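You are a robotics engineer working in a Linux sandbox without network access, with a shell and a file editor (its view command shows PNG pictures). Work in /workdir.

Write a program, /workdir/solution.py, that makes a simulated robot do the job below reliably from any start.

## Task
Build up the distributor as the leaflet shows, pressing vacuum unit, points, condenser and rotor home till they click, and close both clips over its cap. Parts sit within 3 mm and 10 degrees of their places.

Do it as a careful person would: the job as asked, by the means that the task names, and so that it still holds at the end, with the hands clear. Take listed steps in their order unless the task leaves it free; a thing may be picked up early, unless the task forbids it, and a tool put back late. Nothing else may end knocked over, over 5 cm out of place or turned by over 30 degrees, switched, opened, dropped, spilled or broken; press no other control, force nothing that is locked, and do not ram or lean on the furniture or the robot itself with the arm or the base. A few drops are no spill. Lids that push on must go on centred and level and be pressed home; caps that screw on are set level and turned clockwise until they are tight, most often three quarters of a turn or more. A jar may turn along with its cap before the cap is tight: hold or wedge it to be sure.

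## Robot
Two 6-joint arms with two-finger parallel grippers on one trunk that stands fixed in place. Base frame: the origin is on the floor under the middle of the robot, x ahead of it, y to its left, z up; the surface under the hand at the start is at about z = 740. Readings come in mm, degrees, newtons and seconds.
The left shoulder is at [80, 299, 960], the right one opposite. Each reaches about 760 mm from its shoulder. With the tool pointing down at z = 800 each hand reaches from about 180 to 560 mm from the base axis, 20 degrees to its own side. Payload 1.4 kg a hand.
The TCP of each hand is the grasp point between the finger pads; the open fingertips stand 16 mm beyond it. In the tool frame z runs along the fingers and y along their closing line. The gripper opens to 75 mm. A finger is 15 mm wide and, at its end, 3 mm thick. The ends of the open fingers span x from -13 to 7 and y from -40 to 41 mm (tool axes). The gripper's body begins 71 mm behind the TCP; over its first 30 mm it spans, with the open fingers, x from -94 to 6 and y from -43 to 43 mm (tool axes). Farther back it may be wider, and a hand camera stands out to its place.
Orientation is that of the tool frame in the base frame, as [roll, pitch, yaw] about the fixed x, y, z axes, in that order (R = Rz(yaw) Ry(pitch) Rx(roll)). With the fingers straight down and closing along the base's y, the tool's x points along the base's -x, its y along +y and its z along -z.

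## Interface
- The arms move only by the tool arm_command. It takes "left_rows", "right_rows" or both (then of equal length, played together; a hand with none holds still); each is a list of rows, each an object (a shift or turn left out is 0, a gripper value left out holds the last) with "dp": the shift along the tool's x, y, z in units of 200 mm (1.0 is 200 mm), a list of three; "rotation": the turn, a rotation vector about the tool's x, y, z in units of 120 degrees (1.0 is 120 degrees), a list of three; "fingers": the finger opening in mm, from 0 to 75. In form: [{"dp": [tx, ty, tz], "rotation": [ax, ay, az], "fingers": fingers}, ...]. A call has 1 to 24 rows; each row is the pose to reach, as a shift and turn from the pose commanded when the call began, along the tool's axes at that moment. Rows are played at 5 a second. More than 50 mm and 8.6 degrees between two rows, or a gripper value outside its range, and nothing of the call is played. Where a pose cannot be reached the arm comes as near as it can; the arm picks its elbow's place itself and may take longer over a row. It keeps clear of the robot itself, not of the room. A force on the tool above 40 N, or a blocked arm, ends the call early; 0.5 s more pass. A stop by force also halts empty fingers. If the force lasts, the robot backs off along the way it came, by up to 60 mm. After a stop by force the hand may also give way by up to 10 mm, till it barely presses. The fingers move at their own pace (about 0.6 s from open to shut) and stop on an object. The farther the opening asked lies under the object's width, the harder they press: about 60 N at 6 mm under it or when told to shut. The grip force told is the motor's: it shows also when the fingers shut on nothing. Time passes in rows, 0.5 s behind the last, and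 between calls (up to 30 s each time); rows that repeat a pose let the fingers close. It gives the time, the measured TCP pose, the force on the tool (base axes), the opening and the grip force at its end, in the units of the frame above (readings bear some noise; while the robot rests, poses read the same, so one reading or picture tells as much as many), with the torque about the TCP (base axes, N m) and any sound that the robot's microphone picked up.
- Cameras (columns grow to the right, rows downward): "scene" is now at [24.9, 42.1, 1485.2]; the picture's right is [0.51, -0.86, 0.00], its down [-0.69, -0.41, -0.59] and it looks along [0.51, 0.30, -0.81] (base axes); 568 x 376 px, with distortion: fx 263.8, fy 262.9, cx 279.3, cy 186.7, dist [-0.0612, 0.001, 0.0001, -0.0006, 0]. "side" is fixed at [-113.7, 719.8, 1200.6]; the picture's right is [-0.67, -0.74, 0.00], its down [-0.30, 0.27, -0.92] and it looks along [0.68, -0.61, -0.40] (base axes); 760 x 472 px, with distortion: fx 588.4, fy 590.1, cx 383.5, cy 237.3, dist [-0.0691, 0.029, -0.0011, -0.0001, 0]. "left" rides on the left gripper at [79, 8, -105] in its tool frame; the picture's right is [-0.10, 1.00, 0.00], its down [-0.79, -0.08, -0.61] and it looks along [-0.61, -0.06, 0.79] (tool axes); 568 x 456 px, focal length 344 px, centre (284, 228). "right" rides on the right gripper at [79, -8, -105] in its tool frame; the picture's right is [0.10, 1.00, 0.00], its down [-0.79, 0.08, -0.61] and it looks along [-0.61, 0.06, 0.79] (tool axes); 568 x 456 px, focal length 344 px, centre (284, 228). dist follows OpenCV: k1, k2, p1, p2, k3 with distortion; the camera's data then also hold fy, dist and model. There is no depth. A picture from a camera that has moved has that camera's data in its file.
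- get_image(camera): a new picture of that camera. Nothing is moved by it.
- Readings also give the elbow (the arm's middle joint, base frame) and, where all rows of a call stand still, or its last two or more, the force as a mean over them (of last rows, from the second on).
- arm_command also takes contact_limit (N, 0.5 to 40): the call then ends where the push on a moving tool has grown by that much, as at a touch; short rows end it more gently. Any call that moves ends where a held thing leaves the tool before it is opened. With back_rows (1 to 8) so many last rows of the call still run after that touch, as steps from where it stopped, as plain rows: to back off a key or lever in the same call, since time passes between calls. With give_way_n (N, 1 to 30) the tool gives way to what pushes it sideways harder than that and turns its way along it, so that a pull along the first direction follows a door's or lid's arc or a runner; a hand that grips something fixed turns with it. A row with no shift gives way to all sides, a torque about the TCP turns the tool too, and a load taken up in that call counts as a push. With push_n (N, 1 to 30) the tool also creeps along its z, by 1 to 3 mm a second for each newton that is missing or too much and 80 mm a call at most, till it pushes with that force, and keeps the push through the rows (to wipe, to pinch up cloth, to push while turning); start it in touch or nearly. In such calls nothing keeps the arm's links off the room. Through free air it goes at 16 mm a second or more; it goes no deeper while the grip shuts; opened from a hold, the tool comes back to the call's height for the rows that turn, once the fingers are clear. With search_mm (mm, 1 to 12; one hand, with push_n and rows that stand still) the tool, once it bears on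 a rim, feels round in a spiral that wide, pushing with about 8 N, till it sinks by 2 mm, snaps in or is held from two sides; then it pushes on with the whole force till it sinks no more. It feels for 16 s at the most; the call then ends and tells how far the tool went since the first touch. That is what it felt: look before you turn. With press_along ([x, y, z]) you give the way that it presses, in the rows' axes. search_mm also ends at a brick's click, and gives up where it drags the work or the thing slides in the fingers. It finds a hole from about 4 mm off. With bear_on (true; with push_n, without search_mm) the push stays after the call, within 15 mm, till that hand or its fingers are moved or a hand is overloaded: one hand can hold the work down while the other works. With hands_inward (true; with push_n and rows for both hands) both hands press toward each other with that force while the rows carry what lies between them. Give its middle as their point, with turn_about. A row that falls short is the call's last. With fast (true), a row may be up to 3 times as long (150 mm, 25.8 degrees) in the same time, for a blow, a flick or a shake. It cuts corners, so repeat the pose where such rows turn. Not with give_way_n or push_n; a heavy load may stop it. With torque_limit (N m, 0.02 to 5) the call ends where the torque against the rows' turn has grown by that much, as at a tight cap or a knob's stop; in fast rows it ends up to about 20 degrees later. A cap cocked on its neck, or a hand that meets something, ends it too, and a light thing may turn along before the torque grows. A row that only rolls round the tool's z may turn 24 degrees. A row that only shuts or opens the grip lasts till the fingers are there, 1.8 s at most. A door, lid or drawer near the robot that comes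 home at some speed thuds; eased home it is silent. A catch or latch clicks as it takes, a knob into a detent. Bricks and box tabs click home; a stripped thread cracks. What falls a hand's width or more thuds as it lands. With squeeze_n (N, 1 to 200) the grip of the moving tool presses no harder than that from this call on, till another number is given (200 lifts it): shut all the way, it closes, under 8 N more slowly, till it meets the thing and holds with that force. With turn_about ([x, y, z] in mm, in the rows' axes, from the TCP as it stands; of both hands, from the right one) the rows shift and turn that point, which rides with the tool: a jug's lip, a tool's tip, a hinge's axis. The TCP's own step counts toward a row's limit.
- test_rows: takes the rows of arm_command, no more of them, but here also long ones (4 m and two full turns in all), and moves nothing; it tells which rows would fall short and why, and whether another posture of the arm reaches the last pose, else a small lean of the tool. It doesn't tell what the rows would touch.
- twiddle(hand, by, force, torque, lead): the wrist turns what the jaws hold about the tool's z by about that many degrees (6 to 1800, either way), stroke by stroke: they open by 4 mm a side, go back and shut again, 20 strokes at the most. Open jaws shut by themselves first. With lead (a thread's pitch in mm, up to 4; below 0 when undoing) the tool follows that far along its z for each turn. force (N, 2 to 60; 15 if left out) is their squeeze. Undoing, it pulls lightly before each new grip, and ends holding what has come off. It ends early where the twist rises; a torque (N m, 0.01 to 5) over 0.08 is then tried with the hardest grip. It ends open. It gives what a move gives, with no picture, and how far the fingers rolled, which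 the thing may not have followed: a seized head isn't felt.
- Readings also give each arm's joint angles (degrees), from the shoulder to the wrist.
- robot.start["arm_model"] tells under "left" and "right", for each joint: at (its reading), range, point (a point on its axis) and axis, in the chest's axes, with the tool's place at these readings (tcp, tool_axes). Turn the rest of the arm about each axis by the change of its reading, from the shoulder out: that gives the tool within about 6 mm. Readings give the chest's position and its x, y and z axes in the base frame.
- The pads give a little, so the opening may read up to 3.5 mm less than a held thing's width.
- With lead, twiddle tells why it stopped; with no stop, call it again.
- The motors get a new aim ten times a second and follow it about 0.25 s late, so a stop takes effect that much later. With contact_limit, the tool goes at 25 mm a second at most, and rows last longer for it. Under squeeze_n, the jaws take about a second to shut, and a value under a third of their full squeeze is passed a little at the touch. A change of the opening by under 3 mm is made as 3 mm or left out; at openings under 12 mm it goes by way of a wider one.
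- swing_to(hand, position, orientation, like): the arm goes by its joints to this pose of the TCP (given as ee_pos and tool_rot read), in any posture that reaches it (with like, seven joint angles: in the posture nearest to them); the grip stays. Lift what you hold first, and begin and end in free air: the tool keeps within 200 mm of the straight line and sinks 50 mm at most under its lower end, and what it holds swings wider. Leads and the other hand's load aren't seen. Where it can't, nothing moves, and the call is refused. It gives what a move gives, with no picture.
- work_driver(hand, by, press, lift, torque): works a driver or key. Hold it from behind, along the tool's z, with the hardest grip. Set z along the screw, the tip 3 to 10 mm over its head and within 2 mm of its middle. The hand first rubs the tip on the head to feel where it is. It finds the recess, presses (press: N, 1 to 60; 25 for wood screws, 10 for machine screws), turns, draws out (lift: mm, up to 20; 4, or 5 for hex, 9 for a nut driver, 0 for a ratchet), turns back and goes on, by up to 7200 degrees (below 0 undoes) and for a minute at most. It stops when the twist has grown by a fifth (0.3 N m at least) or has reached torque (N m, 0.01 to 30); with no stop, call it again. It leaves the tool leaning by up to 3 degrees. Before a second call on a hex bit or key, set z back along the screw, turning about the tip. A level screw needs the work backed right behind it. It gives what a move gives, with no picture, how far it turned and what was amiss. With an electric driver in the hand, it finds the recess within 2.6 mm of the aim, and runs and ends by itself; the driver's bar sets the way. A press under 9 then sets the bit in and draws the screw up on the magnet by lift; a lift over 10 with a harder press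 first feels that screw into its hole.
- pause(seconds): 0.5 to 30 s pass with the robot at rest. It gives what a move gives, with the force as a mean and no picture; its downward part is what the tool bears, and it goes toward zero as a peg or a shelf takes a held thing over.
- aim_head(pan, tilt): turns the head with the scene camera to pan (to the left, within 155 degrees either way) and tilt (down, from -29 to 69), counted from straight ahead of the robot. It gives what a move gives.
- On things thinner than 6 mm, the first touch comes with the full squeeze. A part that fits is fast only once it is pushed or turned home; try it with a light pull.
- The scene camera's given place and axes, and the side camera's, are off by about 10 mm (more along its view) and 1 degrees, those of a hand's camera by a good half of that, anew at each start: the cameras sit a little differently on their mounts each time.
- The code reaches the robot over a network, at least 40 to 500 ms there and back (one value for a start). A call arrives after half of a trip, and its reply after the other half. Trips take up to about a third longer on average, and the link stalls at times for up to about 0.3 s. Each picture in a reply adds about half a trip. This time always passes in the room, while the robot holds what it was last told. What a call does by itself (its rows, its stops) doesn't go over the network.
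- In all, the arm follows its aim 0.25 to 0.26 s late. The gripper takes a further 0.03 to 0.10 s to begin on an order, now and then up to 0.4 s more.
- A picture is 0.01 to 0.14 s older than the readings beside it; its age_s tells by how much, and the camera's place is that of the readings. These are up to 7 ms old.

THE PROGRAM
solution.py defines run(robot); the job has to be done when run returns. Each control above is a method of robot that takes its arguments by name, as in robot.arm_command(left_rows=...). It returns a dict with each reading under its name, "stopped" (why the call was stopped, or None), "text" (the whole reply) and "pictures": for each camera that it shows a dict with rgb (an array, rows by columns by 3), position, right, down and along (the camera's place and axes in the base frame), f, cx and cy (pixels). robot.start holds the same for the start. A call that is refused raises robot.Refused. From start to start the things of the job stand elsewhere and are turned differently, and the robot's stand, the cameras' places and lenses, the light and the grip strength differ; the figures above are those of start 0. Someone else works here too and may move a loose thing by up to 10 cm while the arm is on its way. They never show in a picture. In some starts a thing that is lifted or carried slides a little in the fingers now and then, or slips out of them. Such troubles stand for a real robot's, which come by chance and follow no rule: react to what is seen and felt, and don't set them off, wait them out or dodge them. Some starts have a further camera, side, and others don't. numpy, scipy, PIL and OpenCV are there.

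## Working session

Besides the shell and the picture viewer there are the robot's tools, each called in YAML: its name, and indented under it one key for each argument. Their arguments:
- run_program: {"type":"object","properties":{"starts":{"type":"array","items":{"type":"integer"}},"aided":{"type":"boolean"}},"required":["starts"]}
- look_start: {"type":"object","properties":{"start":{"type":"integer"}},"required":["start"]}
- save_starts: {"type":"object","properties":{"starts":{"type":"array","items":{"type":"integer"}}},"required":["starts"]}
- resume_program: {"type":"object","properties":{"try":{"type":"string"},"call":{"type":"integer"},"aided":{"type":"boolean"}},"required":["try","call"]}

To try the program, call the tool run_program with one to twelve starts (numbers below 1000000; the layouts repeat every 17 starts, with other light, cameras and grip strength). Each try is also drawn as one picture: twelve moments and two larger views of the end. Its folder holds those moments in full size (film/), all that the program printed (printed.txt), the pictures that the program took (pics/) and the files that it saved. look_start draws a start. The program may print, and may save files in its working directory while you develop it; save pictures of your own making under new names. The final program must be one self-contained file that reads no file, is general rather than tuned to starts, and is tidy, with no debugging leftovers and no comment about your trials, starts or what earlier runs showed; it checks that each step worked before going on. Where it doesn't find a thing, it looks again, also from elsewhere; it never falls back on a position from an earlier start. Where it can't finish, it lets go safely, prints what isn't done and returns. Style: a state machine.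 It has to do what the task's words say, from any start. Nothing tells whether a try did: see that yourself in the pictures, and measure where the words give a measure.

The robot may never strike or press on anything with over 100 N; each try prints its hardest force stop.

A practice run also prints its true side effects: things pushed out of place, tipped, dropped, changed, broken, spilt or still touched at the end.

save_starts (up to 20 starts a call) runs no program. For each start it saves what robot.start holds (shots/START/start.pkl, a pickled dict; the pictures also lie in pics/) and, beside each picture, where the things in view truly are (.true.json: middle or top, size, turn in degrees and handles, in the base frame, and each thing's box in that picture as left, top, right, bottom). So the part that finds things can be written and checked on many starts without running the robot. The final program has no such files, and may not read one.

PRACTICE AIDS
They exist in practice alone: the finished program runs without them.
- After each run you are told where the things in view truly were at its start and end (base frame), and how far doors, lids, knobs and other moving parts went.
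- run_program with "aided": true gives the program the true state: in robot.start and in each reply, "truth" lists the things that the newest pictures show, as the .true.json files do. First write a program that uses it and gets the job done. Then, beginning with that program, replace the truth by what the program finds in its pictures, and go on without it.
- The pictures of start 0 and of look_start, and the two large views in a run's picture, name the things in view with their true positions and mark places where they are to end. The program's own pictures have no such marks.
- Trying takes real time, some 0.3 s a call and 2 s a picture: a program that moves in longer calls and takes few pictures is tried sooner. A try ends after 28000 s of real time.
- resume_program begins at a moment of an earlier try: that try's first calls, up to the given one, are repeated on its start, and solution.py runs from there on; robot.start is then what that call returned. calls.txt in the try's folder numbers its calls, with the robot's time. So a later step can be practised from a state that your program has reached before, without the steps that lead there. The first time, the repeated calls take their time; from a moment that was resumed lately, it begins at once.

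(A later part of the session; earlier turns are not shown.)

```bash
cd /workdir && cat src/h_job.py
```

```text
# ----------------------------------------------------------------------------------------------
# The job as a state machine: each state does one step, checks it and returns the next state
# ----------------------------------------------------------------------------------------------

PATIENCE = 24
PRESSES = [(8, 0, 0), (14, 0, 0), (19, 0, 0), (24, 0, 0), (24, 0, 3), (24, 0, -3), (29, 0, 0), (29, 2, 0), (29, -2, 0),
           (34, 0, 0), (34, 0, 4), (34, 0, -4)]
GRIP_SPREAD = np.array([0.9, 0.7, 0.9, 1.0, 0.7, 1.5])
FINGER_FACES = np.array([[1, 0, 0], [0, cos(12), sin(12)], [0, -cos(12), sin(12)], [-cos(42), 0, sin(42)]])
CLIP_ARC = [(62, 100), (42, 108)] + [(35 + angle / 18, angle) for angle in range(98, 0, -8)]
ASIDES = [0.8 * math.sqrt(max(k - 1, 0)) * np.array([cos(137 * k), sin(137 * k)]) for k in range(14)]


class Job(Crew):
    def __init__(self, robot):
        super().__init__(robot)
        self.step, self.seated, self.open_clips = 0, [], [1, -1]
        self.part = self.move = self.way_out = self.last_place = self.oriented = None
        self.tries, self.clicks, self.shunned, self.unhemmed = 0, 0, [], []

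    # ---- what is where

    @property
    def seat(self):
        return SEATS[self.step]

    @property
    def loose(self):
        return [thing for thing in self.world.things if thing.kind in GRASPS and thing not in self.seated]

    def others(self, *parts):
        return [thing for thing in self.world.things if thing not in parts]

    def base_frame(self, seat):
        """Where a seat's base is, or will be."""
        placed = [thing.frame for thing in [self.housing] + self.seated if thing.kind is seat.base]
        return placed[0] if placed else self.housing.frame @ [s for s in SEATS if s.kind is seat.base][-1].frames[0]

    def track_assembly(self, view):
        for thing in [self.housing] + [thing for thing in self.seated if thing.kind in (PLATE, SHAFT)]:
            self.world.track(view, thing)

    def free_spots(self, part):
        """Some places on the bare bench where a part could be laid down."""
        radius = part.kind.mesh.radius
        places = carry(self.housing.frame, [(x, y, 0) for x in range(-170, 60, 25) for y in range(-380, 381, 25)
                                            if math.hypot(x, y) > 140 + radius])
        places = np.array([place for place in places if place[0] > 270
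                           and points_gap(self.others(part), place[None] + 15 * UP, 200) > radius + 35])
        handy = [(360, 0), (400, 150), (400, -150), (400, 300), (400, -300), part.middle[:2]]
        return np.unique([places[np.linalg.norm(places[:, :2] - near, axis=1).argmin()] for near in handy], axis=0)

    # ---- planning

    def planner(self, part, others):
        seat = next(seat for seat in SEATS[self.step:] if seat.kind is part.kind)
        shunned = [(arm, tool) for kind, arm, tool in self.shunned if kind is part.kind]
        return Planner(self.arms, others, part, seat, self.base_frame(seat), shunned, np.interp(self.tries, (4, 10), (2, 0.2)))

    def best_move(self, parts, leave_out=()):
        """The best move that brings one of these parts to its seat or nearer to it."""
        moves = []
        for part in parts:
            planner = self.planner(part, self.others(part, *leave_out))
            moves.append(planner.plan(self.free_spots(part)))
        return min(filter(None, moves), key=lambda move: move.cost + 4 * (not move.final), default=None)

    def rescue(self):
        """The move that takes a later part from where the assembly would come to hem it in."""
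        for part in self.loose:
            turn = next(index for index, seat in enumerate(SEATS) if seat.kind is part.kind)
            if turn > self.step and part not in self.unhemmed:
                ahead = SEATS[self.step:turn]
                then = [thing for thing in self.others(part) if thing.kind not in [seat.kind for seat in ahead]]
                then += [Thing(seat.kind, self.base_frame(seat) @ seat.frames[0]) for seat in ahead]
                later = min(self.planner(part, then).picks().values(), default=math.inf)
                if later < 3.5:
                    self.unhemmed.append(part)
                    continue
                planner = self.planner(part, self.others(part))
                picks = planner.picks()
                if not picks and not self.unblock([part]):
                    return planner.shove()
                if min(picks.values(), default=math.inf) < later - 1.5:
                    return planner.relay(picks, self.free_spots(part))
        return None

    def unblock(self, parts):
        """The move of a loose part that is in the way of these."""
        def nearness(thing):
            return min(norm(thing.middle - other.middle) for other in parts + [self.housing]) - thing.kind.mesh.radius

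        near = sorted((thing for thing in self.loose if thing not in parts), key=nearness)
        count = next((count for count in range(1, len(near) + 1) if self.best_move(parts, near[:count])), 0)
        for blocker in reversed(near[:count]):
            planner = self.planner(blocker, self.others(blocker))
            move = planner.relay(planner.picks(), self.free_spots(blocker))
            if move:
                return move
        return None

    # ---- states: finding and choosing

    def start(self):
        self.survey()
        return self.choose

    def choose(self):
        """Plans the next move."""
        self.tries += 1
        if self.tries > PATIENCE:
            return self.give_up
        if self.step == len(SEATS):
            return self.close_clip if self.open_clips else self.review
        due = [part for part in self.loose if part.kind is self.seat.kind]
        if not due:
            return self.seek
        if self.seat.kind is CAP and due[0] is not self.oriented:
            return self.orient
        self.move = (self.rescue() or self.best_move(due) or self.unblock(due)
                     or self.planner(due[0], self.others(due[0])).shove())
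        if self.move is None:
            self.last_place = due[0].middle
            self.world.things.remove(due[0])
            raise Setback(f"no way was found to seat the {self.seat.kind.name}")
        self.part = self.move.part
        return self.approach

    def seek(self):
        """Searches the bench for the part that is due, first round where it was last."""
        kind, region = self.seat.kind, self.bench()
        near = 0 if self.last_place is None else np.linalg.norm((GRID - self.last_place)[..., :2], axis=2)
        for view in self.sweep(region * (1 + 30 * np.exp(-(near / 110) ** 2)), 14):
            self.study(view, [kind], region, anyhow=True)
            if any(part.kind is kind for part in self.loose):
                return self.choose
        self.tries += 6
        raise Setback(f"the {kind.name} was not found")

    def orient(self):
        """Looks at the cap from the side, as only its lugs tell how it is turned."""
        cap = self.world.find(CAP)[0]
        for distance in (260, 300, 260, 340):
            view = self.look_at(cap.middle, distance)
            if view:
                self.last_place, cap = cap.middle, self.world.find_again(view, cap)
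                if cap is None:
                    raise Setback("the cap is no longer where it was")
                self.oriented = self.world.orient(view, cap)
                if self.oriented:
                    return self.choose
        self.oriented = cap
        return self.choose

    # ---- states: taking a part

    def grasp_pose(self, height):
        return withdrawn(self.part.frame @ self.move.grasp.tool, height)

    def approach(self):
        """Hovers over the part and makes sure that it still lies as planned."""
        arm, old = self.move.arm, self.part
        self.travel(arm, raised(arm, self.grasp_pose(24), HOVER - 24), self.move.grasp.opening)
        view, planned = self.look(arm), carry(old.frame, old.kind.mesh.points)
        if norm(old.middle - self.housing.middle) < 170:
            self.track_assembly(view)
        self.last_place, self.part = old.middle, self.world.find_again(view, old)
        if self.part is None:
            raise Setback(f"the {old.kind.name} is no longer where it was")
        moved = np.linalg.norm(carry(self.part.frame, old.kind.mesh.points) - planned, axis=1).max()
        if moved > 7 or min(joint_room(arm.joints_for(self.grasp_pose(height))) for height in (0, 18)) < 1:
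            return self.choose
        return self.shove if self.move.shoved else self.grip

    def shove(self):
        """Shoves a part that the fingers cannot get round to a better place."""
        arm, part, goal = self.move.arm, self.part, self.move.goal
        self.way_out = self.grasp_pose(25)
        arm.glide(self.grasp_pose(12), 4)
        arm.settle(self.grasp_pose(0), 1.5)
        arm.glide(goal @ self.move.grasp.tool, 2, free=False)
        self.world.things.remove(part)
        self.leave(goal, resting_doubt(part.kind, goal, 10, 20))
        return self.choose

    def grip(self):
        """Goes down round the part, closes the fingers and lifts it, unless it is in its seat already."""
        arm, part = self.move.arm, self.part
        self.way_out = self.grasp_pose(25)
        arm.glide(self.grasp_pose(18), 4)
        view = self.look(arm)
        if not (self.world.track(view, part) or self.world.hides(view, part)):
            raise Setback(f"the {part.kind.name} is not between the fingers")
        arm.glide(self.grasp_pose(5), 2.5)
        arm.settle(self.grasp_pose(0), 0.9)
        if arm.miss(self.grasp_pose(0)) > 6:
            raise Setback(f"the fingers do not get round the {part.kind.name}")
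        lying = inv(arm.tool) @ part.frame
        self.close_on(lying, self.world.doubt(view, part))
        self.world.things.remove(part)
        if not (self.move.final and self.docked):
            sunk = part.kind is SHAFT and part.frame[2, 2] > 0.95
            arm.glide(shift(0, 0, 48 if sunk else 12) @ arm.tool, 2.5, free=False)
            self.rise(arm, 30)
        self.way_out = None
        turned = [arm.load.frame @ pose(rz(turn)) for turn in (-15, 15) if part.kind in TURN_IN_GRIP]
        if not self.world.track_load(self.look(arm), lying, *turned):
            raise Setback(f"the {part.kind.name} is not seen in the fingers")
        return self.convey

    def close_on(self, lying, doubt):
        """Shuts the fingers on the part, which lies at this frame in the tool's axes and is squared by them."""
        arm, grasp, kind = self.move.arm, self.move.grasp, self.part.kind
        arm.set_fingers(0)
        if not grasp.width - 3.5 < arm.opening < grasp.width + (2.8 if grasp.firm else 4):
            raise Setback(f"the fingers did not close on the {kind.name} as they should")
        middle, across = carry(lying, grasp.middle), lying[:3, :3] @ grasp.square[:3, 1]
        squaring = rotmat(unit(np.cross(across, (0, 1, 0))) * angle_between(across, (0, 1, 0)))
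        held = pose(squaring, middle * [1, 0, 1]) @ shift(*-middle) @ lying
        arm.load = Thing(kind, held, doubt + doubt_about(held, middle * [1, 0, 1], GRIP_SPREAD))
        if kind in TURN_IN_GRIP:
            arm.load.doubt += doubt_about(np.eye(4), grasp.middle, [0, 0, 0, 0, 0, 6])

    def sight(self):
        """Measures the load and what it is to go into."""
        view = self.look(self.move.arm)
        if not self.world.track_load(view):
            raise Setback(f"the {self.part.kind.name} is not seen in the fingers")
        self.track_assembly(view)

    def convey(self):
        """Plans again with the grasp as it turned out."""
        arm, planned = self.move.arm, self.move
        slid = norm(carry(arm.load.frame - inv(planned.grasp.tool), planned.grasp.middle))
        grasp = Grasp(inv(arm.load.frame), planned.grasp.middle, planned.grasp.width, planned.grasp.play,
                      firm=planned.grasp.firm and slid < 7)
        if planned.final and self.docked:
            planned.grasp = grasp
            return self.line_up
        planner, held = self.planner(self.part, self.world.things), {(arm, grasp): 0}
        move = planner.seatings(held, least_room=-0.8).get((arm, grasp)) if planned.final else None
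        self.move = (move or planner.relay(held, self.free_spots(self.part))
                     or Move(0, self.part, arm, grasp, self.part.frame))
        return self.line_up if self.move.final else self.set_down

    def set_down(self):
        """Lays the part on the bench."""
        arm, kind, goal = self.move.arm, self.part.kind, self.move.goal
        self.travel(arm, raised(arm, goal @ inv(arm.load.frame), 25))
        self.world.track_load(self.look(arm))
        arm.glide(shift(0, 0, 4) @ goal @ inv(arm.load.frame), 3)
        arm.glide(shift(0, 0, -1) @ goal @ inv(arm.load.frame), free=False)
        arm.set_fingers(self.move.grasp.opening)
        self.leave(kind.lying_near(goal), resting_doubt(kind, goal, 6, 10))
        return self.choose

    def leave(self, frame, doubt):
        """Notes where the part was left and draws the fingers back from it."""
        arm = self.move.arm
        self.part, arm.load, self.way_out = Thing(self.part.kind, frame, doubt), None, None
        self.world.things.append(self.part)
        arm.glide(shift(0, 0, 18) @ arm.tool if self.move.final else withdrawn(arm.tool, 22), 3, free=False)

    # ---- states: seating a part

    @property
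    def way(self):
        return self.base_frame(self.seat)[:3, :3] @ self.seat.way

    def place_near(self, frame):
        """Of the places that the seat allows, the one nearest to a frame."""
        return min((self.base_frame(self.seat) @ place for place in self.seat.frames),
                   key=lambda place: norm(step_between(place, frame)))

    @property
    def goal(self):
        return self.place_near(self.move.goal)

    def across(self, amounts):
        """A vector at right angles to the way in."""
        first = unit(np.cross(self.way, (0, 1, 0) if self.seat.way[2] else UP))
        return amounts[0] * first + amounts[1] * np.cross(self.way, first)

    def seat_pose(self, out, aside=(0, 0), twist=0):
        """The tool's pose with the part so far out of its seat, aside, and twisted about the way in."""
        part = self.goal @ pose(rotmat(self.seat.way * twist))
        return shift(*(self.across(aside) - self.way * out)) @ part @ inv(self.move.arm.load.frame)

    def offset(self, aside=(0, 0)):
        """How far the load is out of its seat, and how far off the line that leads there."""
        arm = self.move.arm
        miss = ((arm.tool - self.seat_pose(0, aside)) @ arm.load.frame)[:3, 3]
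        return -miss @ self.way, norm(np.cross(miss, self.way))

    @property
    def docked(self):
        """Whether the load is in the mouth of its seat."""
        out, off = self.offset()
        return -4 < out < self.seat.mouth + 2.5 and off < 4

    def line_up(self):
        """Brings the part before the mouth of its seat."""
        arm, seat, self.clicks = self.move.arm, self.seat, self.link.clicks
        if not self.docked:
            gap = next((gap for gap in (24, 20, 16)
                        if joint_room(arm.joints_for(self.seat_pose(seat.mouth + gap))) > 1), 12)
            self.travel(arm, arm.reach(self.seat_pose(seat.mouth + gap)))
            self.sight()
        self.way_out = self.seat_pose(seat.mouth + 12)
        arm.glide(self.seat_pose(seat.mouth + 8), 3)
        self.sight()
        return self.insert

    def ease(self):
        """Takes the strain off the arm where the load is."""
        arm = self.move.arm
        joints = arm.joints_for(self.seat_pose(self.offset()[0] + 0.5) @ inv(arm.tweak))
        arm.bear([(arm.joints if joint_room(joints) < 0 else joints, np.zeros(3))], self.goal[:3, 3])

    def wiggle(self, out, force, twist, aside=(0, 0)):
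        """Presses the load lightly and twists it to and fro."""
        arm = self.move.arm
        path = [arm.joints_for(self.seat_pose(out, aside, twist * sin(angle)) @ inv(arm.tweak))
                for angle in range(0, 361, 24)]
        path = [joints for joints in path if joint_room(joints) >= 0] or [arm.joints]
        arm.follow(path, arm.strain(force * self.way, self.goal[:3, 3]), free=False)

    def creep_up(self, aside):
        """Comes close to the mouth in short steps that correct the load's place across the way."""
        arm, mouth = self.move.arm, self.seat.mouth
        for gap in (4.5, 2.5, 2, 1.5, 1.5):
            arm.glide(self.seat_pose(mouth + gap, aside), 1)
            out, off = self.offset(aside)
            if gap < 3 and off < 0.5 or out < mouth + 0.5 and off < 1:
                break

    def insert(self):
        """Slides the part in, and tries again, more and more aside, while it stays on the rim."""
        arm, seat = self.move.arm, self.seat
        for count, aside in enumerate(ASIDES):
            self.creep_up(aside)
            arm.glide(self.seat_pose(seat.inside - 2, aside), 0.9, free=False)
            self.wiggle(seat.inside - 2, 2 * (not seat.let_go), 10 if seat.turned_in else 3, aside)
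            self.sight()
            if self.offset()[0] < np.interp(count, (1, 6), (seat.inside, seat.mouth - 1)):
                arm.glide(self.seat_pose(seat.let_go), 2, free=False)
                return self.press if seat.clicks else self.bed_in
            self.ease()
            arm.glide(self.seat_pose(seat.mouth + 8), 2.5)
        raise Setback(f"the {seat.kind.name} does not go in")

    def bed_in(self):
        """Works a part that does not click down into its seat and sets its turn right."""
        arm = self.move.arm
        if not self.seat.let_go:
            self.wiggle(0, 4, 3)
            self.sight()
            if abs(step_between(self.goal, arm.tool @ arm.load.frame)[5]) > 2:
                with contextlib.suppress(Setback):
                    arm.glide(self.seat_pose(0), 1, free=False)
        return self.release

    @property
    def clicked(self):
        return self.link.clicks > self.clicks

    def press_till_click(self, arm, tool, way, point):
        """Presses in short strokes, harder and harder and rocking a little, unless the hand slips off."""
        for force, *rock in PRESSES:
            if self.clicked or arm.miss(tool) > 15:
                break
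            with contextlib.suppress(Setback):
                level, push = arm.reach(tool), force * way
                rocked = arm.reach(pose(rotmat(tool[:3, :2] @ rock), point) @ shift(*-point) @ tool)
                arm.bear([(level, push), (rocked, push), (level, push), (level, 3 * way)], point)
        return self.clicked

    def press(self):
        """Presses the part home."""
        self.wiggle(0, 4, 3)
        home = self.press_till_click(self.move.arm, self.seat_pose(0), self.way, self.goal[:3, 3])
        return self.release if home else self.shift_grip

    def shift_grip(self):
        """Lets the part right itself in its seat and takes it again, farther from the rim."""
        arm, grasp = self.move.arm, self.move.grasp
        self.tries += 2
        if grasp.shifted:
            raise Setback(f"the {self.part.kind.name} does not click")
        grasp.shifted = True
        self.ease()
        arm.set_fingers(grasp.opening)
        if self.clicked:
            return self.release
        arm.glide(shift(*(-3 * self.way)) @ arm.tool)
        resting = near_place(self.part.kind, shift(*(-1.5 * self.way)) @ self.goal, [0.6, 0.6, 0.6, 1, 1, 1])
        self.close_on(inv(arm.tool) @ resting.frame, resting.doubt)
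        self.sight()
        return self.press

    def release(self):
        """Takes the strain off the arm and lets go of the part in its seat."""
        arm = self.move.arm
        self.ease()
        arm.set_fingers(self.move.grasp.opening)
        self.leave(self.goal, doubt_about(self.goal, self.goal[:3, 3], ASKEW_SPREAD))
        self.rise(arm, 35)
        return self.check

    def sits(self):
        return self.seat.holds(self.part, self.place_near(self.part.frame))

    def inspect(self):
        """Looks at the part that was let go, from elsewhere too, till it is seen to sit right."""
        view = self.look(self.move.arm)
        for distance in (160, 200, 240, None):
            if view:
                self.track_assembly(view)
                self.part = self.world.track_seated(view, self.part, self.goal)
            if distance is None or self.part in self.world.marks and self.sits():
                break
            view = self.look_at(self.part.middle, distance + 2 * self.part.kind.mesh.radius)
        if self.part not in self.world.marks:
            self.last_place = self.part.middle
            self.world.things.remove(self.part)
            raise Setback(f"the {self.part.kind.name} is not seen in its seat")

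    def check(self):
        """Makes sure that the part has clicked, or else that it is seen to sit in its place."""
        kind = self.part.kind
        if not (self.seat.clicks and self.clicked):
            self.inspect()
            if self.seat.clicks or not self.sits():
                raise Setback(f"the {kind.name} does not sit right")
        self.tries, self.shunned = 0, []
        if self.step + 1 < len(SEATS) and SEATS[self.step + 1].turned_in:
            self.step += 1
            if not self.sits():
                return self.choose
        turn = step_between(self.place_near(self.part.frame), self.part.frame)[5]
        self.world.things.remove(self.part)
        self.seated.append(near_place(kind, self.base_frame(self.seat) @ self.seat.frames[0] @ pose(rz(turn)), SNUG_SPREAD))
        self.world.things.append(self.seated[-1])
        self.step += 1
        return self.choose

    # ---- states: the clips and the end

    def clip_way(self, side, rot):
        """Tool poses that bring the shut fingertips under a clip's tab and lift it up to the cap."""
        hinge = clip_frame(self.housing.frame, side, 0)
        return [pose(hinge[:3, :3] @ rot, carry(hinge, (0, radius * sin(angle), radius * cos(angle))))
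                @ shift(*-FINGERTIP) for radius, angle in CLIP_ARC]

    def plan_clip(self, side):
        """The arm that closes a clip best, and the tool's turn in the axes of the clip's hinge."""
        options, inward = [], -side * self.housing.frame[:3, 1]
        for swing, lean, roll in itertools.product(range(-75, 76, 15), (55, 45, 35, 25), range(0, 360, 15)):
            rot = rz(swing) @ rx(-lean) @ rz(roll) @ DOWN
            ramp = (FINGER_FACES @ rot[2]).max()
            way = self.clip_way(side, rot) if ramp > sin(21) else []
            for arm in self.arms:
                path = [arm.joints_for(tool) for tool in way[::2] + way[-1:]]
                if path and min(map(joint_room, path)) > 4:
                    strain = arm.strain(25 * inward, carry(way[-1], FINGERTIP), path[-1])
                    cost = 10 * max(0, 0.65 - ramp) + abs(swing) / 40 + np.abs(strain).max() / 10
                    options.append((cost + max(0, 2 - joint_room(path[-1] + strain)) / 4, arm, rot, path))
        best = None
        for cost, arm, rot, path in sorted(options, key=lambda option: option[0]):
            if best is None or cost < best[0]:
                away = min(arm_gap(self.others(*self.seated, self.housing, *self.world.find(CLIP)), arm, joints, 0)
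                           for joints in path)
                close = min(things_gap(self.seated, shift(*(-12 * inward)) @ arm.tool_at(joints), 0) for joints in path)
                cost += max(0, 15 - away) / 3 + max(0, 15 - close) / 2
                if away > 4 and close > 10 and (best is None or cost < best[0]):
                    best = cost, arm, rot
        if best is None:
            raise Setback("a clip is out of reach")
        return best[1:]

    def close_clip(self):
        """Lifts a clip with the fingertips and presses it over the cap till it clicks."""
        side, self.move, self.clicks = self.open_clips[0], None, self.link.clicks
        arm, rot = self.plan_clip(side)
        self.travel(arm, arm.reach(self.clip_way(side, rot)[0]), 0)
        self.track_assembly(self.look(arm))
        way, inward = self.clip_way(side, rot), -side * self.housing.frame[:3, 1]
        self.way_out = shift(*(-50 * inward)) @ way[-1]
        arm.glide(way[1], 3)
        arm.follow([arm.reach(tool) for tool in way[2:]], free=False)
        arm.glide(shift(*(-10 * inward)) @ way[-1], 2.5, free=False)
        arm.settle(shift(*(-5 * inward)) @ way[-1], 1.2)
        arm.glide(way[-1], 1, free=False)
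        if not self.press_till_click(arm, way[-1], inward, carry(way[-1], FINGERTIP)):
            raise Setback("a clip does not click")
        self.open_clips.pop(0)
        self.clips[side].frame = clip_frame(self.housing.frame, side, 0)
        self.back_out(arm)
        return self.choose

    def review(self):
        """Looks the work over till the cap is seen in its seat and each clip against it."""
        def worth(arm, joints):
            return -abs(carry(inv(self.housing.frame), arm.tool_at(joints)[:3, 3])[1] - 80 * sum(unseen)) / 40

        place, unseen, sprung, cap_sits = self.seated[-1].prior, {1, -1}, set(), False
        for distance in (250, 280) * 3:
            view = self.look_at(place[:3, 3], distance, worth=worth) if unseen or not cap_sits else None
            if view:
                self.world.track(view, self.housing)
                self.seated[-1] = cap = self.world.track_seated(view, self.seated[-1], place)
                cap_sits = cap_sits or cap in self.world.marks and SEATS[-1].holds(cap, place)
                angles = {side: self.clip_angle(view, side) for side in unseen}
                unseen -= {side for side, angle in angles.items() if angle in (0, 15)}
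                sprung |= {side for side, angle in angles.items() if angle}
        self.open_clips = list(sprung & unseen)
        if not cap_sits:
            self.step -= 1
            return self.give_up
        return self.choose if self.open_clips else self.finish

    def finish(self):
        self.park()
        print("The distributor is built up and both clips are closed.")

    # ---- states: after a setback

    def after(self, setback):
        print(f"Setback: {setback}")
        self.tries += 1
        return self.recover if self.tries < PATIENCE + 6 else self.give_up

    def back_out(self, arm):
        way_out, self.way_out = self.way_out, None
        if way_out is not None:
            arm.glide(way_out, 3, free=False)

    def recover(self):
        """Backs out of where the arm was stopped, and has what it still holds laid down."""
        arm, move = self.working, self.move
        if self.floor:
            return self.start
        if move and arm is move.arm:
            self.shunned.append((move.part.kind, arm, move.grasp.tool))
            if arm.load:
                arm.set_fingers(0)
            if arm.load and arm.opening < move.grasp.width - 5:
                self.last_place, arm.load = carry(arm.tool, arm.load.middle), None
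            if arm.load is None:
                arm.set_fingers(move.grasp.opening)
            elif move.final and (self.seat.turned_in or self.docked and self.clicked):
                return self.release
        if arm:
            self.back_out(arm)
        if arm and arm.load:
            move.final = False
            return self.convey
        return self.choose

    def give_up(self):
        """Lets go, clears the hands and tells what is left to do."""
        left = [seat.kind.name for seat in SEATS[self.step:] if not seat.turned_in or seat is self.seat]
        print("Not done:", ", ".join(left + ["clip"] * len(self.open_clips)))
        with contextlib.suppress(Setback):
            if self.working and self.working.load:
                self.working.load = None
                self.working.set_fingers(self.move.grasp.opening)
            self.park()


def run(robot):
    job = Job(robot)
    state = job.start
    while state:
        try:
            state = state()
        except Setback as setback:
            state = job.after(setback)
```

```bash
cd /workdir && cat src/e_world.py; cat mc.py
```

```text
# ----------------------------------------------------------------------------------------------
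# The map: where things are and how the arms err, adjusted to everything seen so far
# ----------------------------------------------------------------------------------------------

VIEW_NOISE = np.array([0.35, 0.35, 0.35, 0.1, 0.1, 0.1])
FIT_NOISE = np.array([0.1, 0.1, 0.1, 0.15, 0.15, 0.15])
MOUNT_SPREAD = np.array([5, 5, 5, 0.6, 0.6, 0.6])
SLIP_SPREAD = np.array([4, 0.7, 4, 4, 12, 6])
SNUG_SPREAD = np.array([0.4, 0.4, 0.2, 0.25, 0.25, 2.5])
ASKEW_SPREAD = np.array([2, 2, 3, 3, 3, 6])
CLIP_SPREAD = np.array([0.4, 0.4, 0.4, 2, 0.5, 0.5])
GRID_PACE = 3.0
GRID = np.stack(np.meshgrid(np.arange(150, 850, GRID_PACE), np.arange(-720, 720, GRID_PACE), [TABLE]), axis=-1)[:, :, 0]


def doubt_about(frame, point, spread):
    """The covariance of a frame's step from spreads along and about the base's axes at a point."""
    turn = adjoint(inv(frame) @ pose(at=point)) * spread
    return turn @ turn.T


def resting_doubt(kind, frame, place, turn):
    """The covariance of a thing that lies on the bench somewhere near a frame."""
    height, tilt = (0.2, 0.15) if kind.axis is None else (2, 5)
    doubt = doubt_about(frame, carry(frame, kind.mesh.middle), [place, place, height, tilt, tilt, turn])
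    doubt[5, 5] += {SHAFT: 15, WEIGHT: 4, ROTOR: 4}.get(kind, 0) ** 2
    return doubt


class Thing:
    """A thing at one place. Once it is moved, a new one stands for it."""

    def __init__(self, kind, frame, doubt=None):
        self.kind, self.frame = kind, frame
        self.anchor(np.eye(6) if doubt is None else doubt)

    def anchor(self, doubt):
        self.prior, self.doubt = self.frame, doubt

    @property
    def middle(self):
        return carry(self.frame, self.kind.mesh.middle)

    @property
    def aloft(self):
        return carry(self.frame, self.kind.mesh.points)[:, 2].min() > TABLE + 15


def near_place(kind, place, spread):
    return Thing(kind, place, doubt_about(place, place[:3, 3], spread))


class View:
    """A picture by an arm's camera, and the things that were measured in it."""

    def __init__(self, arm, picture):
        self.arm, self.picture, self.sightings, self.noise = arm, picture, [], np.zeros(6)
        joints = arm.joints
        taken = nominal_joints(arm.side, picture.frame @ inv(nominal_mount(arm.side)))
        self.joints = joints if taken is None or np.abs(taken - joints).max() > 0.5 else (joints + taken + arm.slack) / 2
        self.hand, self.cover = hand_mesh(arm.opening), None

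    @property
    def camera(self):
        return self.arm.tool_at(self.joints) @ self.arm.mount @ step_pose(self.noise)

    def shows(self, points):
        """The pixels of points, and whether they are uncovered and near enough to be made out."""
        seen = carry(inv(self.camera), points)
        pixels = self.picture.project(seen)
        near = (seen[..., 2] > 50) & (np.linalg.norm(seen, axis=-1) < 560)
        return pixels, near & self.picture.holds(pixels) & (sample(self.cover, pixels) == 0)


class World:
    def __init__(self, arms):
        self.arms, self.things, self.marks, self.views = arms, [], [], []
        self.mounts = {arm: [] for arm in arms}
        self.covariance = np.diag(np.tile(ERRORS_SPREAD, 2) ** 2)

    def find(self, kind):
        return [thing for thing in self.things if thing.kind is kind]

    def columns(self, item):
        if item in self.arms:
            return 21 * self.arms.index(item) + np.arange(21)
        return 42 + 6 * self.marks.index(item) + np.arange(6)

    def adjust(self, rounds=1):
        """Improves the arms' errors and the places of the things by least squares."""
        for _ in range(rounds):
            size = 42 + 6 * len(self.marks)
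            normal, pull, solved = np.zeros((size, size)), np.zeros(size), []
            for arm in self.arms:
                columns = self.columns(arm)
                normal[columns, columns] = 1 / ERRORS_SPREAD ** 2
                pull[columns] = (ERRORS_MEAN - arm.errors) / ERRORS_SPREAD ** 2
            for mark in self.marks:
                columns, trust = self.columns(mark), np.linalg.inv(mark.doubt)
                normal[np.ix_(columns, columns)] = trust
                pull[columns] = -trust @ step_between(mark.prior, mark.frame)
            for view in self.views:
                columns, slopes, miss, noise = self.equations(view)
                trust = np.linalg.inv(np.eye(len(miss)) + noise @ noise.T)
                if view is not self.views[-1]:
                    trust /= 1 + miss @ trust @ miss / (6 * len(miss))
                normal[np.ix_(columns, columns)] += slopes.T @ trust @ slopes
                pull[columns] += slopes.T @ trust @ miss
                solved = columns, slopes, miss, noise.T @ trust
            self.covariance = np.linalg.inv(normal)
            step = self.covariance @ pull
            for arm in self.arms:
                arm.errors = arm.errors + step[self.columns(arm)]
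            for mark in self.marks:
                mark.frame = mark.frame @ step_pose(step[self.columns(mark)])
            columns, slopes, miss, gain = solved
            self.views[-1].noise = VIEW_NOISE * (gain @ (miss - slopes @ step[columns]))

    def equations(self, view):
        camera, by_errors = view.arm.camera_slopes(view.joints)
        count = len(view.sightings)
        columns, slopes = [self.columns(view.arm)], np.zeros((6 * count, 21 + 6 * count))
        miss, noise = np.zeros(6 * count), np.zeros((6 * count, 6))
        for index, (mark, seen, beyond, weight) in enumerate(view.sightings):
            rows, expected = slice(6 * index, 6 * index + 6), inv(camera) @ mark.frame
            by_camera = -weight @ adjoint(inv(expected))
            slopes[rows, :21], slopes[rows, 21 + 6 * index:27 + 6 * index] = by_camera @ by_errors, weight
            miss[rows], noise[rows] = weight @ (step_between(expected, seen) + beyond), by_camera * VIEW_NOISE
            columns.append(self.columns(mark))
        return np.concatenate(columns), slopes, miss, noise

    def record(self, view, thing, fit):
        """Adds what a fit tells to the map."""
        if thing not in self.marks:
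            self.marks.append(thing)
        if view not in self.views:
            self.views.append(view)
        grip = np.linalg.inv(np.linalg.inv(fit.grip + 1e-6 * np.eye(6)) + np.diag(FIT_NOISE ** 2))
        if thing.kind is VACUUM:
            grip[3], grip[:, 3] = 0, 0
        values, vectors = np.linalg.eigh(grip)
        view.sightings.append((thing, fit.frame, fit.held_back(), (vectors * np.sqrt(np.maximum(values, 0))).T))
        self.adjust(3 if len(self.views) < 14 else 1)
        if view is self.views[-1]:
            view.arm.tweak = view.arm.mount @ step_pose(view.noise) @ inv(view.arm.mount)

    def slopes_to(self, arm, joints, thing):
        """How the pose that a camera sees of a thing changes with each unknown of the map."""
        camera, by_errors = arm.camera_slopes(joints)
        slopes = np.zeros((6, len(self.covariance)))
        slopes[:, self.columns(arm)] = -adjoint(inv(thing.frame) @ camera) @ by_errors
        if thing in self.marks:
            slopes[:, self.columns(thing)] = np.eye(6)
        return slopes

    def doubt(self, view, thing):
        """The covariance of a thing's pose as the view's camera has it."""
        slopes = self.slopes_to(view.arm, view.joints, thing)
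        noise = adjoint(inv(thing.frame) @ view.camera) * VIEW_NOISE
        return slopes @ self.covariance @ slopes.T + noise @ noise.T + (0 if thing in self.marks else thing.doubt)

    def screens(self, view, kind, frame, leave_out=None):
        """The hand and the things that may cover a thing in the view or stand behind it."""
        back = inv(view.camera)
        line = carry(back @ frame, kind.mesh.middle)
        bodies = [(view.hand, inv(view.arm.mount))]
        if view.arm.load not in (None, leave_out):
            bodies.append((view.arm.load.kind.mesh, inv(view.arm.mount) @ view.arm.load.frame))
        for other in self.things:
            middle = carry(back, other.middle)
            apart = angle_between(line, middle) * DEG
            if other is not leave_out and apart < 1.1 * (kind.mesh.radius / norm(line)
                                                         + other.kind.mesh.radius / norm(middle)):
                bodies.append((other.kind.mesh, back @ other.frame))
        return bodies

    def fit(self, view, thing):
        """A fit of the thing that starts where the view ought to show it, or None if it cannot."""
        frame = inv(view.camera) @ thing.frame
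        middle = carry(frame, thing.kind.mesh.middle)
        margin = 0.6 * thing.kind.mesh.radius * view.picture.focal / max(middle[2], 1)
        if middle[2] < 50 or not view.picture.holds(view.picture.project(middle), -margin):
            return None
        return Fit(view.picture, thing.kind.mesh, frame, 2 * self.doubt(view, thing),
                   self.screens(view, thing.kind, thing.frame, thing))

    def measure(self, view, thing):
        """The fit of a thing that a view shows about where it ought to be, or None."""
        fit = self.fit(view, thing)
        return fit if fit and fit.slide().shown >= 0.12 and fit.settle().plausible else None

    def track(self, view, thing):
        """Measures a known thing in a view and tells whether it was seen there."""
        fit = self.measure(view, thing)
        if fit:
            self.record(view, thing, fit)
        return fit is not None

    def hides(self, view, thing):
        """Whether the view ought to show next to nothing of a thing."""
        fit = self.fit(view, thing)
        return fit is None or Painting(view.picture, fit.mesh, fit.frame, fit.others).shown < 0.25

    def track_seated(self, view, old, place):
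        """Replaces a thing by what a view shows of it, if anything: snug in its place or clearly askew."""
        self.things.remove(old)
        things = [near_place(old.kind, place, spread) for spread in (SNUG_SPREAD, ASKEW_SPREAD)]
        snug, askew = (self.measure(view, thing) for thing in things)
        thing, fit = (things[1], askew) if askew and (not snug or askew.beats(snug)) else (things[0], snug)
        self.things.append(thing if fit else old)
        if fit:
            self.record(view, thing, fit)
        return self.things[-1]

    def track_load(self, view, *guesses):
        """Measures how the load sits in the fingers, or has slipped there, and tells whether it was seen."""
        arm, load = view.arm, view.arm.load
        back, others = inv(arm.mount), self.screens(view, load.kind, arm.tool @ load.frame, load)
        fit = Fit(view.picture, load.kind.mesh, back @ load.prior, load.doubt, others)
        fit.frame = back @ load.frame
        wide, down = doubt_about(load.frame, np.zeros(3), SLIP_SPREAD), unit(-arm.tool[2, :3] * [1, 0, 1])
        if fit.settle().score < 0.75:
            guesses += tuple(shift(*(way * down)) @ load.frame for way in (7, 14, 21) if way < load.kind.mesh.radius / 2)
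        slipped = max((Fit(view.picture, load.kind.mesh, back @ frame, wide, others).slide().settle()
                       for frame in (load.frame, *guesses)), key=lambda other: (other.beats(fit), other.score))
        fit = slipped if slipped.beats(fit) else fit
        if fit.plausible:
            load.frame = arm.mount @ fit.frame
            if fit is slipped:
                load.anchor(load.doubt + wide / 4)
        self.noted(view, fit)
        return fit.plausible

    def noted(self, view, fit):
        pass

    def find_again(self, view, old):
        """Replaces a thing by what a view shows of it at its place or nearby, if anything."""
        if old.aloft and self.track(view, old):
            return old
        kind = old.kind
        self.things.remove(old)
        same = not old.aloft and self.fit(view, Thing(kind, old.frame, resting_doubt(kind, old.frame, 3, 5)))
        same = same and same.slide().settle()
        fits = [self.identify(view, kind, old.middle, kind.rests)]
        if not any(fit and fit.convincing for fit in [same] + fits):
            self.cover(view)
            near = np.linalg.norm(GRID - old.middle, axis=2) < 140
            fits += [self.identify(view, kind, point, kind.rests) for point in self.spots(view, kind, near)]
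        best = max((fit for fit in fits if fit and fit.convincing), key=lambda fit: fit.score, default=None)
        if same and same.plausible and (best is None or same.score > best.score - 0.04):
            best = same
        return best and self.add(view, kind, best)

    def orient(self, view, cap):
        """Replaces the cap by one that is turned as its lugs show, or returns None if they are not clear."""
        frame, supports = inv(view.camera) @ cap.frame, []
        others = [(BARE_CAP, frame)] + self.screens(view, CAP, cap.frame, cap)
        for turn in (0, 60, 120):
            outline = Outline(view.picture, LUGS, frame @ pose(rz(turn)), others, 1.5)
            if len(outline.pixels) < 8:
                return None
            _, trust = match_edges(*edge_peaks(view.picture, outline, 3), np.zeros(len(outline.pixels)), 1)
            supports.append(trust @ outline.length / (outline.length.sum() + 10))
        if max(supports) < max(0.3, np.median(supports) + 0.17):
            return None
        frame = cap.frame @ pose(rz(60 * np.argmax(supports)))
        self.things.remove(cap)
        self.things.append(Thing(CAP, frame, resting_doubt(CAP, frame, 2, 2)))
        return self.things[-1]

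    def measure_mount(self, view):
        """Learns how the camera sits on the hand from where it shows the fingers."""
        arm, found = view.arm, self.mounts[view.arm]
        nominal = nominal_mount(arm.side)
        turn = adjoint(nominal) * MOUNT_SPREAD
        fit = FingerFit(view.picture, view.hand, inv(nominal), turn @ turn.T).slide().settle()
        if fit.support > 0.4:
            found.append(step_between(nominal, inv(fit.frame)))
            arm.mount = nominal @ step_pose(np.median(found, axis=0))

    def cover(self, view):
        """Marks what the hand and the known things take up in a view."""
        back, picture = inv(view.camera), view.picture
        cover = np.zeros(picture.size[::-1], np.uint8)
        for mesh, frame in [(view.hand, inv(view.arm.mount))] + [(t.kind.mesh, back @ t.frame) for t in self.things]:
            corners = carry(frame, mesh.points)[mesh.faces]
            for triangle in np.rint(picture.project(corners[corners[:, :, 2].min(axis=1) > 5])).astype(np.int32):
                cv2.fillConvexPoly(cover, triangle, 1)
        view.cover = cv2.dilate(cover, np.ones((5, 5), np.uint8))

    def place_leaflet(self, views):
        """Finds the leaflet behind the housing by the rim of its paper."""
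        self.things = [thing for thing in self.things if thing.kind is not LEAFLET]
        rim = [((0, y, 0), (0, 0, 1)) for y in np.linspace(-200, 200, 21)]
        rim += [((0, 210 * side, z), (0, -side, 0)) for z in np.linspace(10, 130, 8) for side in (-1, 1)]
        points = np.array([np.add(point, np.multiply(inward, step)) for step in (5, -5) for point, inward in rim])
        signs, housing = np.repeat([1, -1], len(rim)), self.find(HOUSING)[0].frame
        shifts = np.array([(x, y, 0) for x in range(90, 230, 4) for y in range(-100, 101, 5)]) @ housing[:3, :3].T
        frames = [housing @ pose(rz(turn)) for turn in np.arange(-9, 9.1, 1.5)]
        scores = np.zeros((len(frames), len(shifts)))
        for view in views:
            self.cover(view)
            for score, frame in zip(scores, frames):
                pixels, free = view.shows(carry(frame, points @ ry(27).T) + shifts[:, None])
                paper = np.maximum(view.picture.evidence(pixels, PAPER), 0) * free
                score += paper @ signs
        turn, place = np.unravel_index(scores.argmax(), scores.shape)
        self.things.append(Thing(LEAFLET, shift(*shifts[place]) @ frames[turn]))

    @staticmethod
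    def spots(view, kind, region):
        """The points in a region of the grid where the colours hint at a kind of thing, best first."""
        points, size = GRID + carry(kind.rests[0], kind.mesh.middle), kind.mesh.radius / GRID_PACE
        pixels, free = view.shows(points)
        hints = np.maximum(view.picture.evidence(pixels, kind.key), 0) * (free & region)
        hints = cv2.GaussianBlur(hints.astype(np.float32), (0, 0), 0.45 * size)
        peaks = (hints == cv2.dilate(hints, np.ones((2 * int(size) + 1,) * 2, np.uint8))) & (hints > 0.12)
        return points[peaks][np.argsort(-hints[peaks])][:4]

    def identify(self, view, kind, spot, rests):
        """The best fit of a kind of thing that lies at a spot in one of these ways, or None."""
        tries, eye = [], view.camera[:3, 3]
        for rest in rests:
            height = carry(rest, kind.mesh.middle)[2] + TABLE
            x, y, _ = spot + (eye - spot) * (height - spot[2]) / (eye[2] - spot[2])
            for turn in range(0, kind.period if rest[2, 2] > 0.99 else 360, 120 if kind in (PLATE, CAP) else 22):
                frame = pose(rz(turn), (x, y, TABLE)) @ rest
                fit = self.fit(view, Thing(kind, frame, resting_doubt(kind, frame, 0.15 * kind.mesh.radius + 3, 10)))
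                if fit and fit.slide().colour > 0.2 and fit.shown > 0.3:
                    tries.append(fit)
        if kind is HOUSING:
            tries = [fit for fit in tries if (view.camera @ fit.frame)[:2, 0] @ spot[:2] > 0]
        tries = [fit.settle((3, 2, 1.3)) for fit in sorted(tries, key=lambda fit: -fit.colour)[:4]]
        return self.best_turn(kind, max(tries, key=lambda fit: fit.score)) if tries else None

    @staticmethod
    def best_turn(kind, fit):
        """Tries the turns about its axis that make a thing look nearly the same."""
        if fit.support < 0.2:
            return fit
        tries = [fit.turned(turn).settle((2, 1.3)) for turn in range(kind.lookalike, kind.period, kind.lookalike)]
        return max([fit] + tries, key=lambda fit: fit.score).settle((1.1, 0.8))

    def add(self, view, kind, fit):
        """Puts a thing that was found on the bench into the map."""
        frame = kind.lying_near(view.camera @ fit.frame)
        self.things.append(Thing(kind, frame, resting_doubt(kind, frame, 30, 20)))
        self.record(view, self.things[-1], fit)
        return self.things[-1]
"""mc.py N SEED KIND...: dropped parts at random places and rests, ideal execution"""
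from maps import *
import random
N,seed=int(sys.argv[1]),int(sys.argv[2])
def setup(kind,n):
    rnd=random.Random(seed*1000+n); s=rnd.randrange(17); job=survey_of(s); w=job.world
    step=[i for i,x in enumerate(SEATS) if x.kind is kind and not x.turned_in][-1]
    for i,seat in enumerate(SEATS[:step]):
        if i!=4:
            w.things.remove([t for t in job.loose if t.kind is seat.kind][0]); t=Thing(seat.kind,job.base_frame(seat)@seat.frames[0]); w.things.append(t); job.seated.append(t)
    job.step=step; old=[t for t in job.loose if t.kind is kind][0]; w.things.remove(old); ri=n%len(kind.rests)
    job.unhemmed=list(job.loose)
    while True:
        a=rnd.random(); c=old.middle*a+job.housing.middle*(1-a)+[rnd.gauss(0,55),rnd.gauss(0,55),0]
        F=pose(rz(rnd.uniform(0,360)),(c[0],c[1],TABLE))@kind.rests[ri]; L=carry(inv(w.find(LEAFLET)[0].frame),c)
        if c[0]>225 and (L[0]<-10 or abs(L[1])>220) and points_gap(w.things,carry(F,kind.cloud),20)>1.5: break
    w.things.append(Thing(kind,F)); return job,s,ri,F,step
if __name__=='__main__':
  for name in sys.argv[3:]:
    kind=[k for k in GRASPS if k.name.startswith(name)][0]; good=0
    for n in range(N):
        job,s,ri,F,step=setup(kind,n); w=job.world; out=[]; T=time.time(); ok=False
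        while True:
            job.oriented=w.find(CAP)[0] if w.find(CAP) else None
            try: st=job.choose().__name__
            except Setback as e: out.append(f'FAIL {e}'); break
            m=job.move; part=m.part
            tl=lambda F:f"{angle_between((F@m.grasp.tool)[:3,2],-UP)*np.sign((F@m.grasp.tool)[2,0]*-1):.0f}"
            room=things_gap(job.others(part),part.frame@m.grasp.tool,m.grasp.opening)
            out.append(f"{part.kind.name[:4]}:{m.arm.name[0].upper()}{tl(part.frame)}/{tl(m.goal)}"+('' if m.grasp in GRASPS[part.kind] else '*')+(f'r{room:.0f}' if room<6 else '')+(f'({m.cost:.0f})' if m.final else f'SHOVE{(inv(job.housing.frame)@m.goal-inv(job.housing.frame)@part.frame)[:2,3].round()}' if m.shoved else '>')+('' if raised(m.arm,job.grasp_pose(24),HOVER-24) is not None else 'NOHOVER'))
            if m.final: ok=True; break
            w.things.remove(part); new=Thing(part.kind,part.kind.lying_near(m.goal)); w.things.append(new)
            if part.kind is not kind: job.unhemmed.append(new)
            if job.tries>7: out.append('LOOP'); break
        good+=ok
        if not ok or len(out)>4 or 'SHOVE' in str(out) or 'NOHOVER' in str(out): print(name,n,'layout',s,'rest',ri,'at',(inv(job.housing.frame)@F)[:2,3].round(),f'{time.time()-T:.0f}s',' '.join(out),flush=True)
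    print(name,good,'of',N,flush=True)
```

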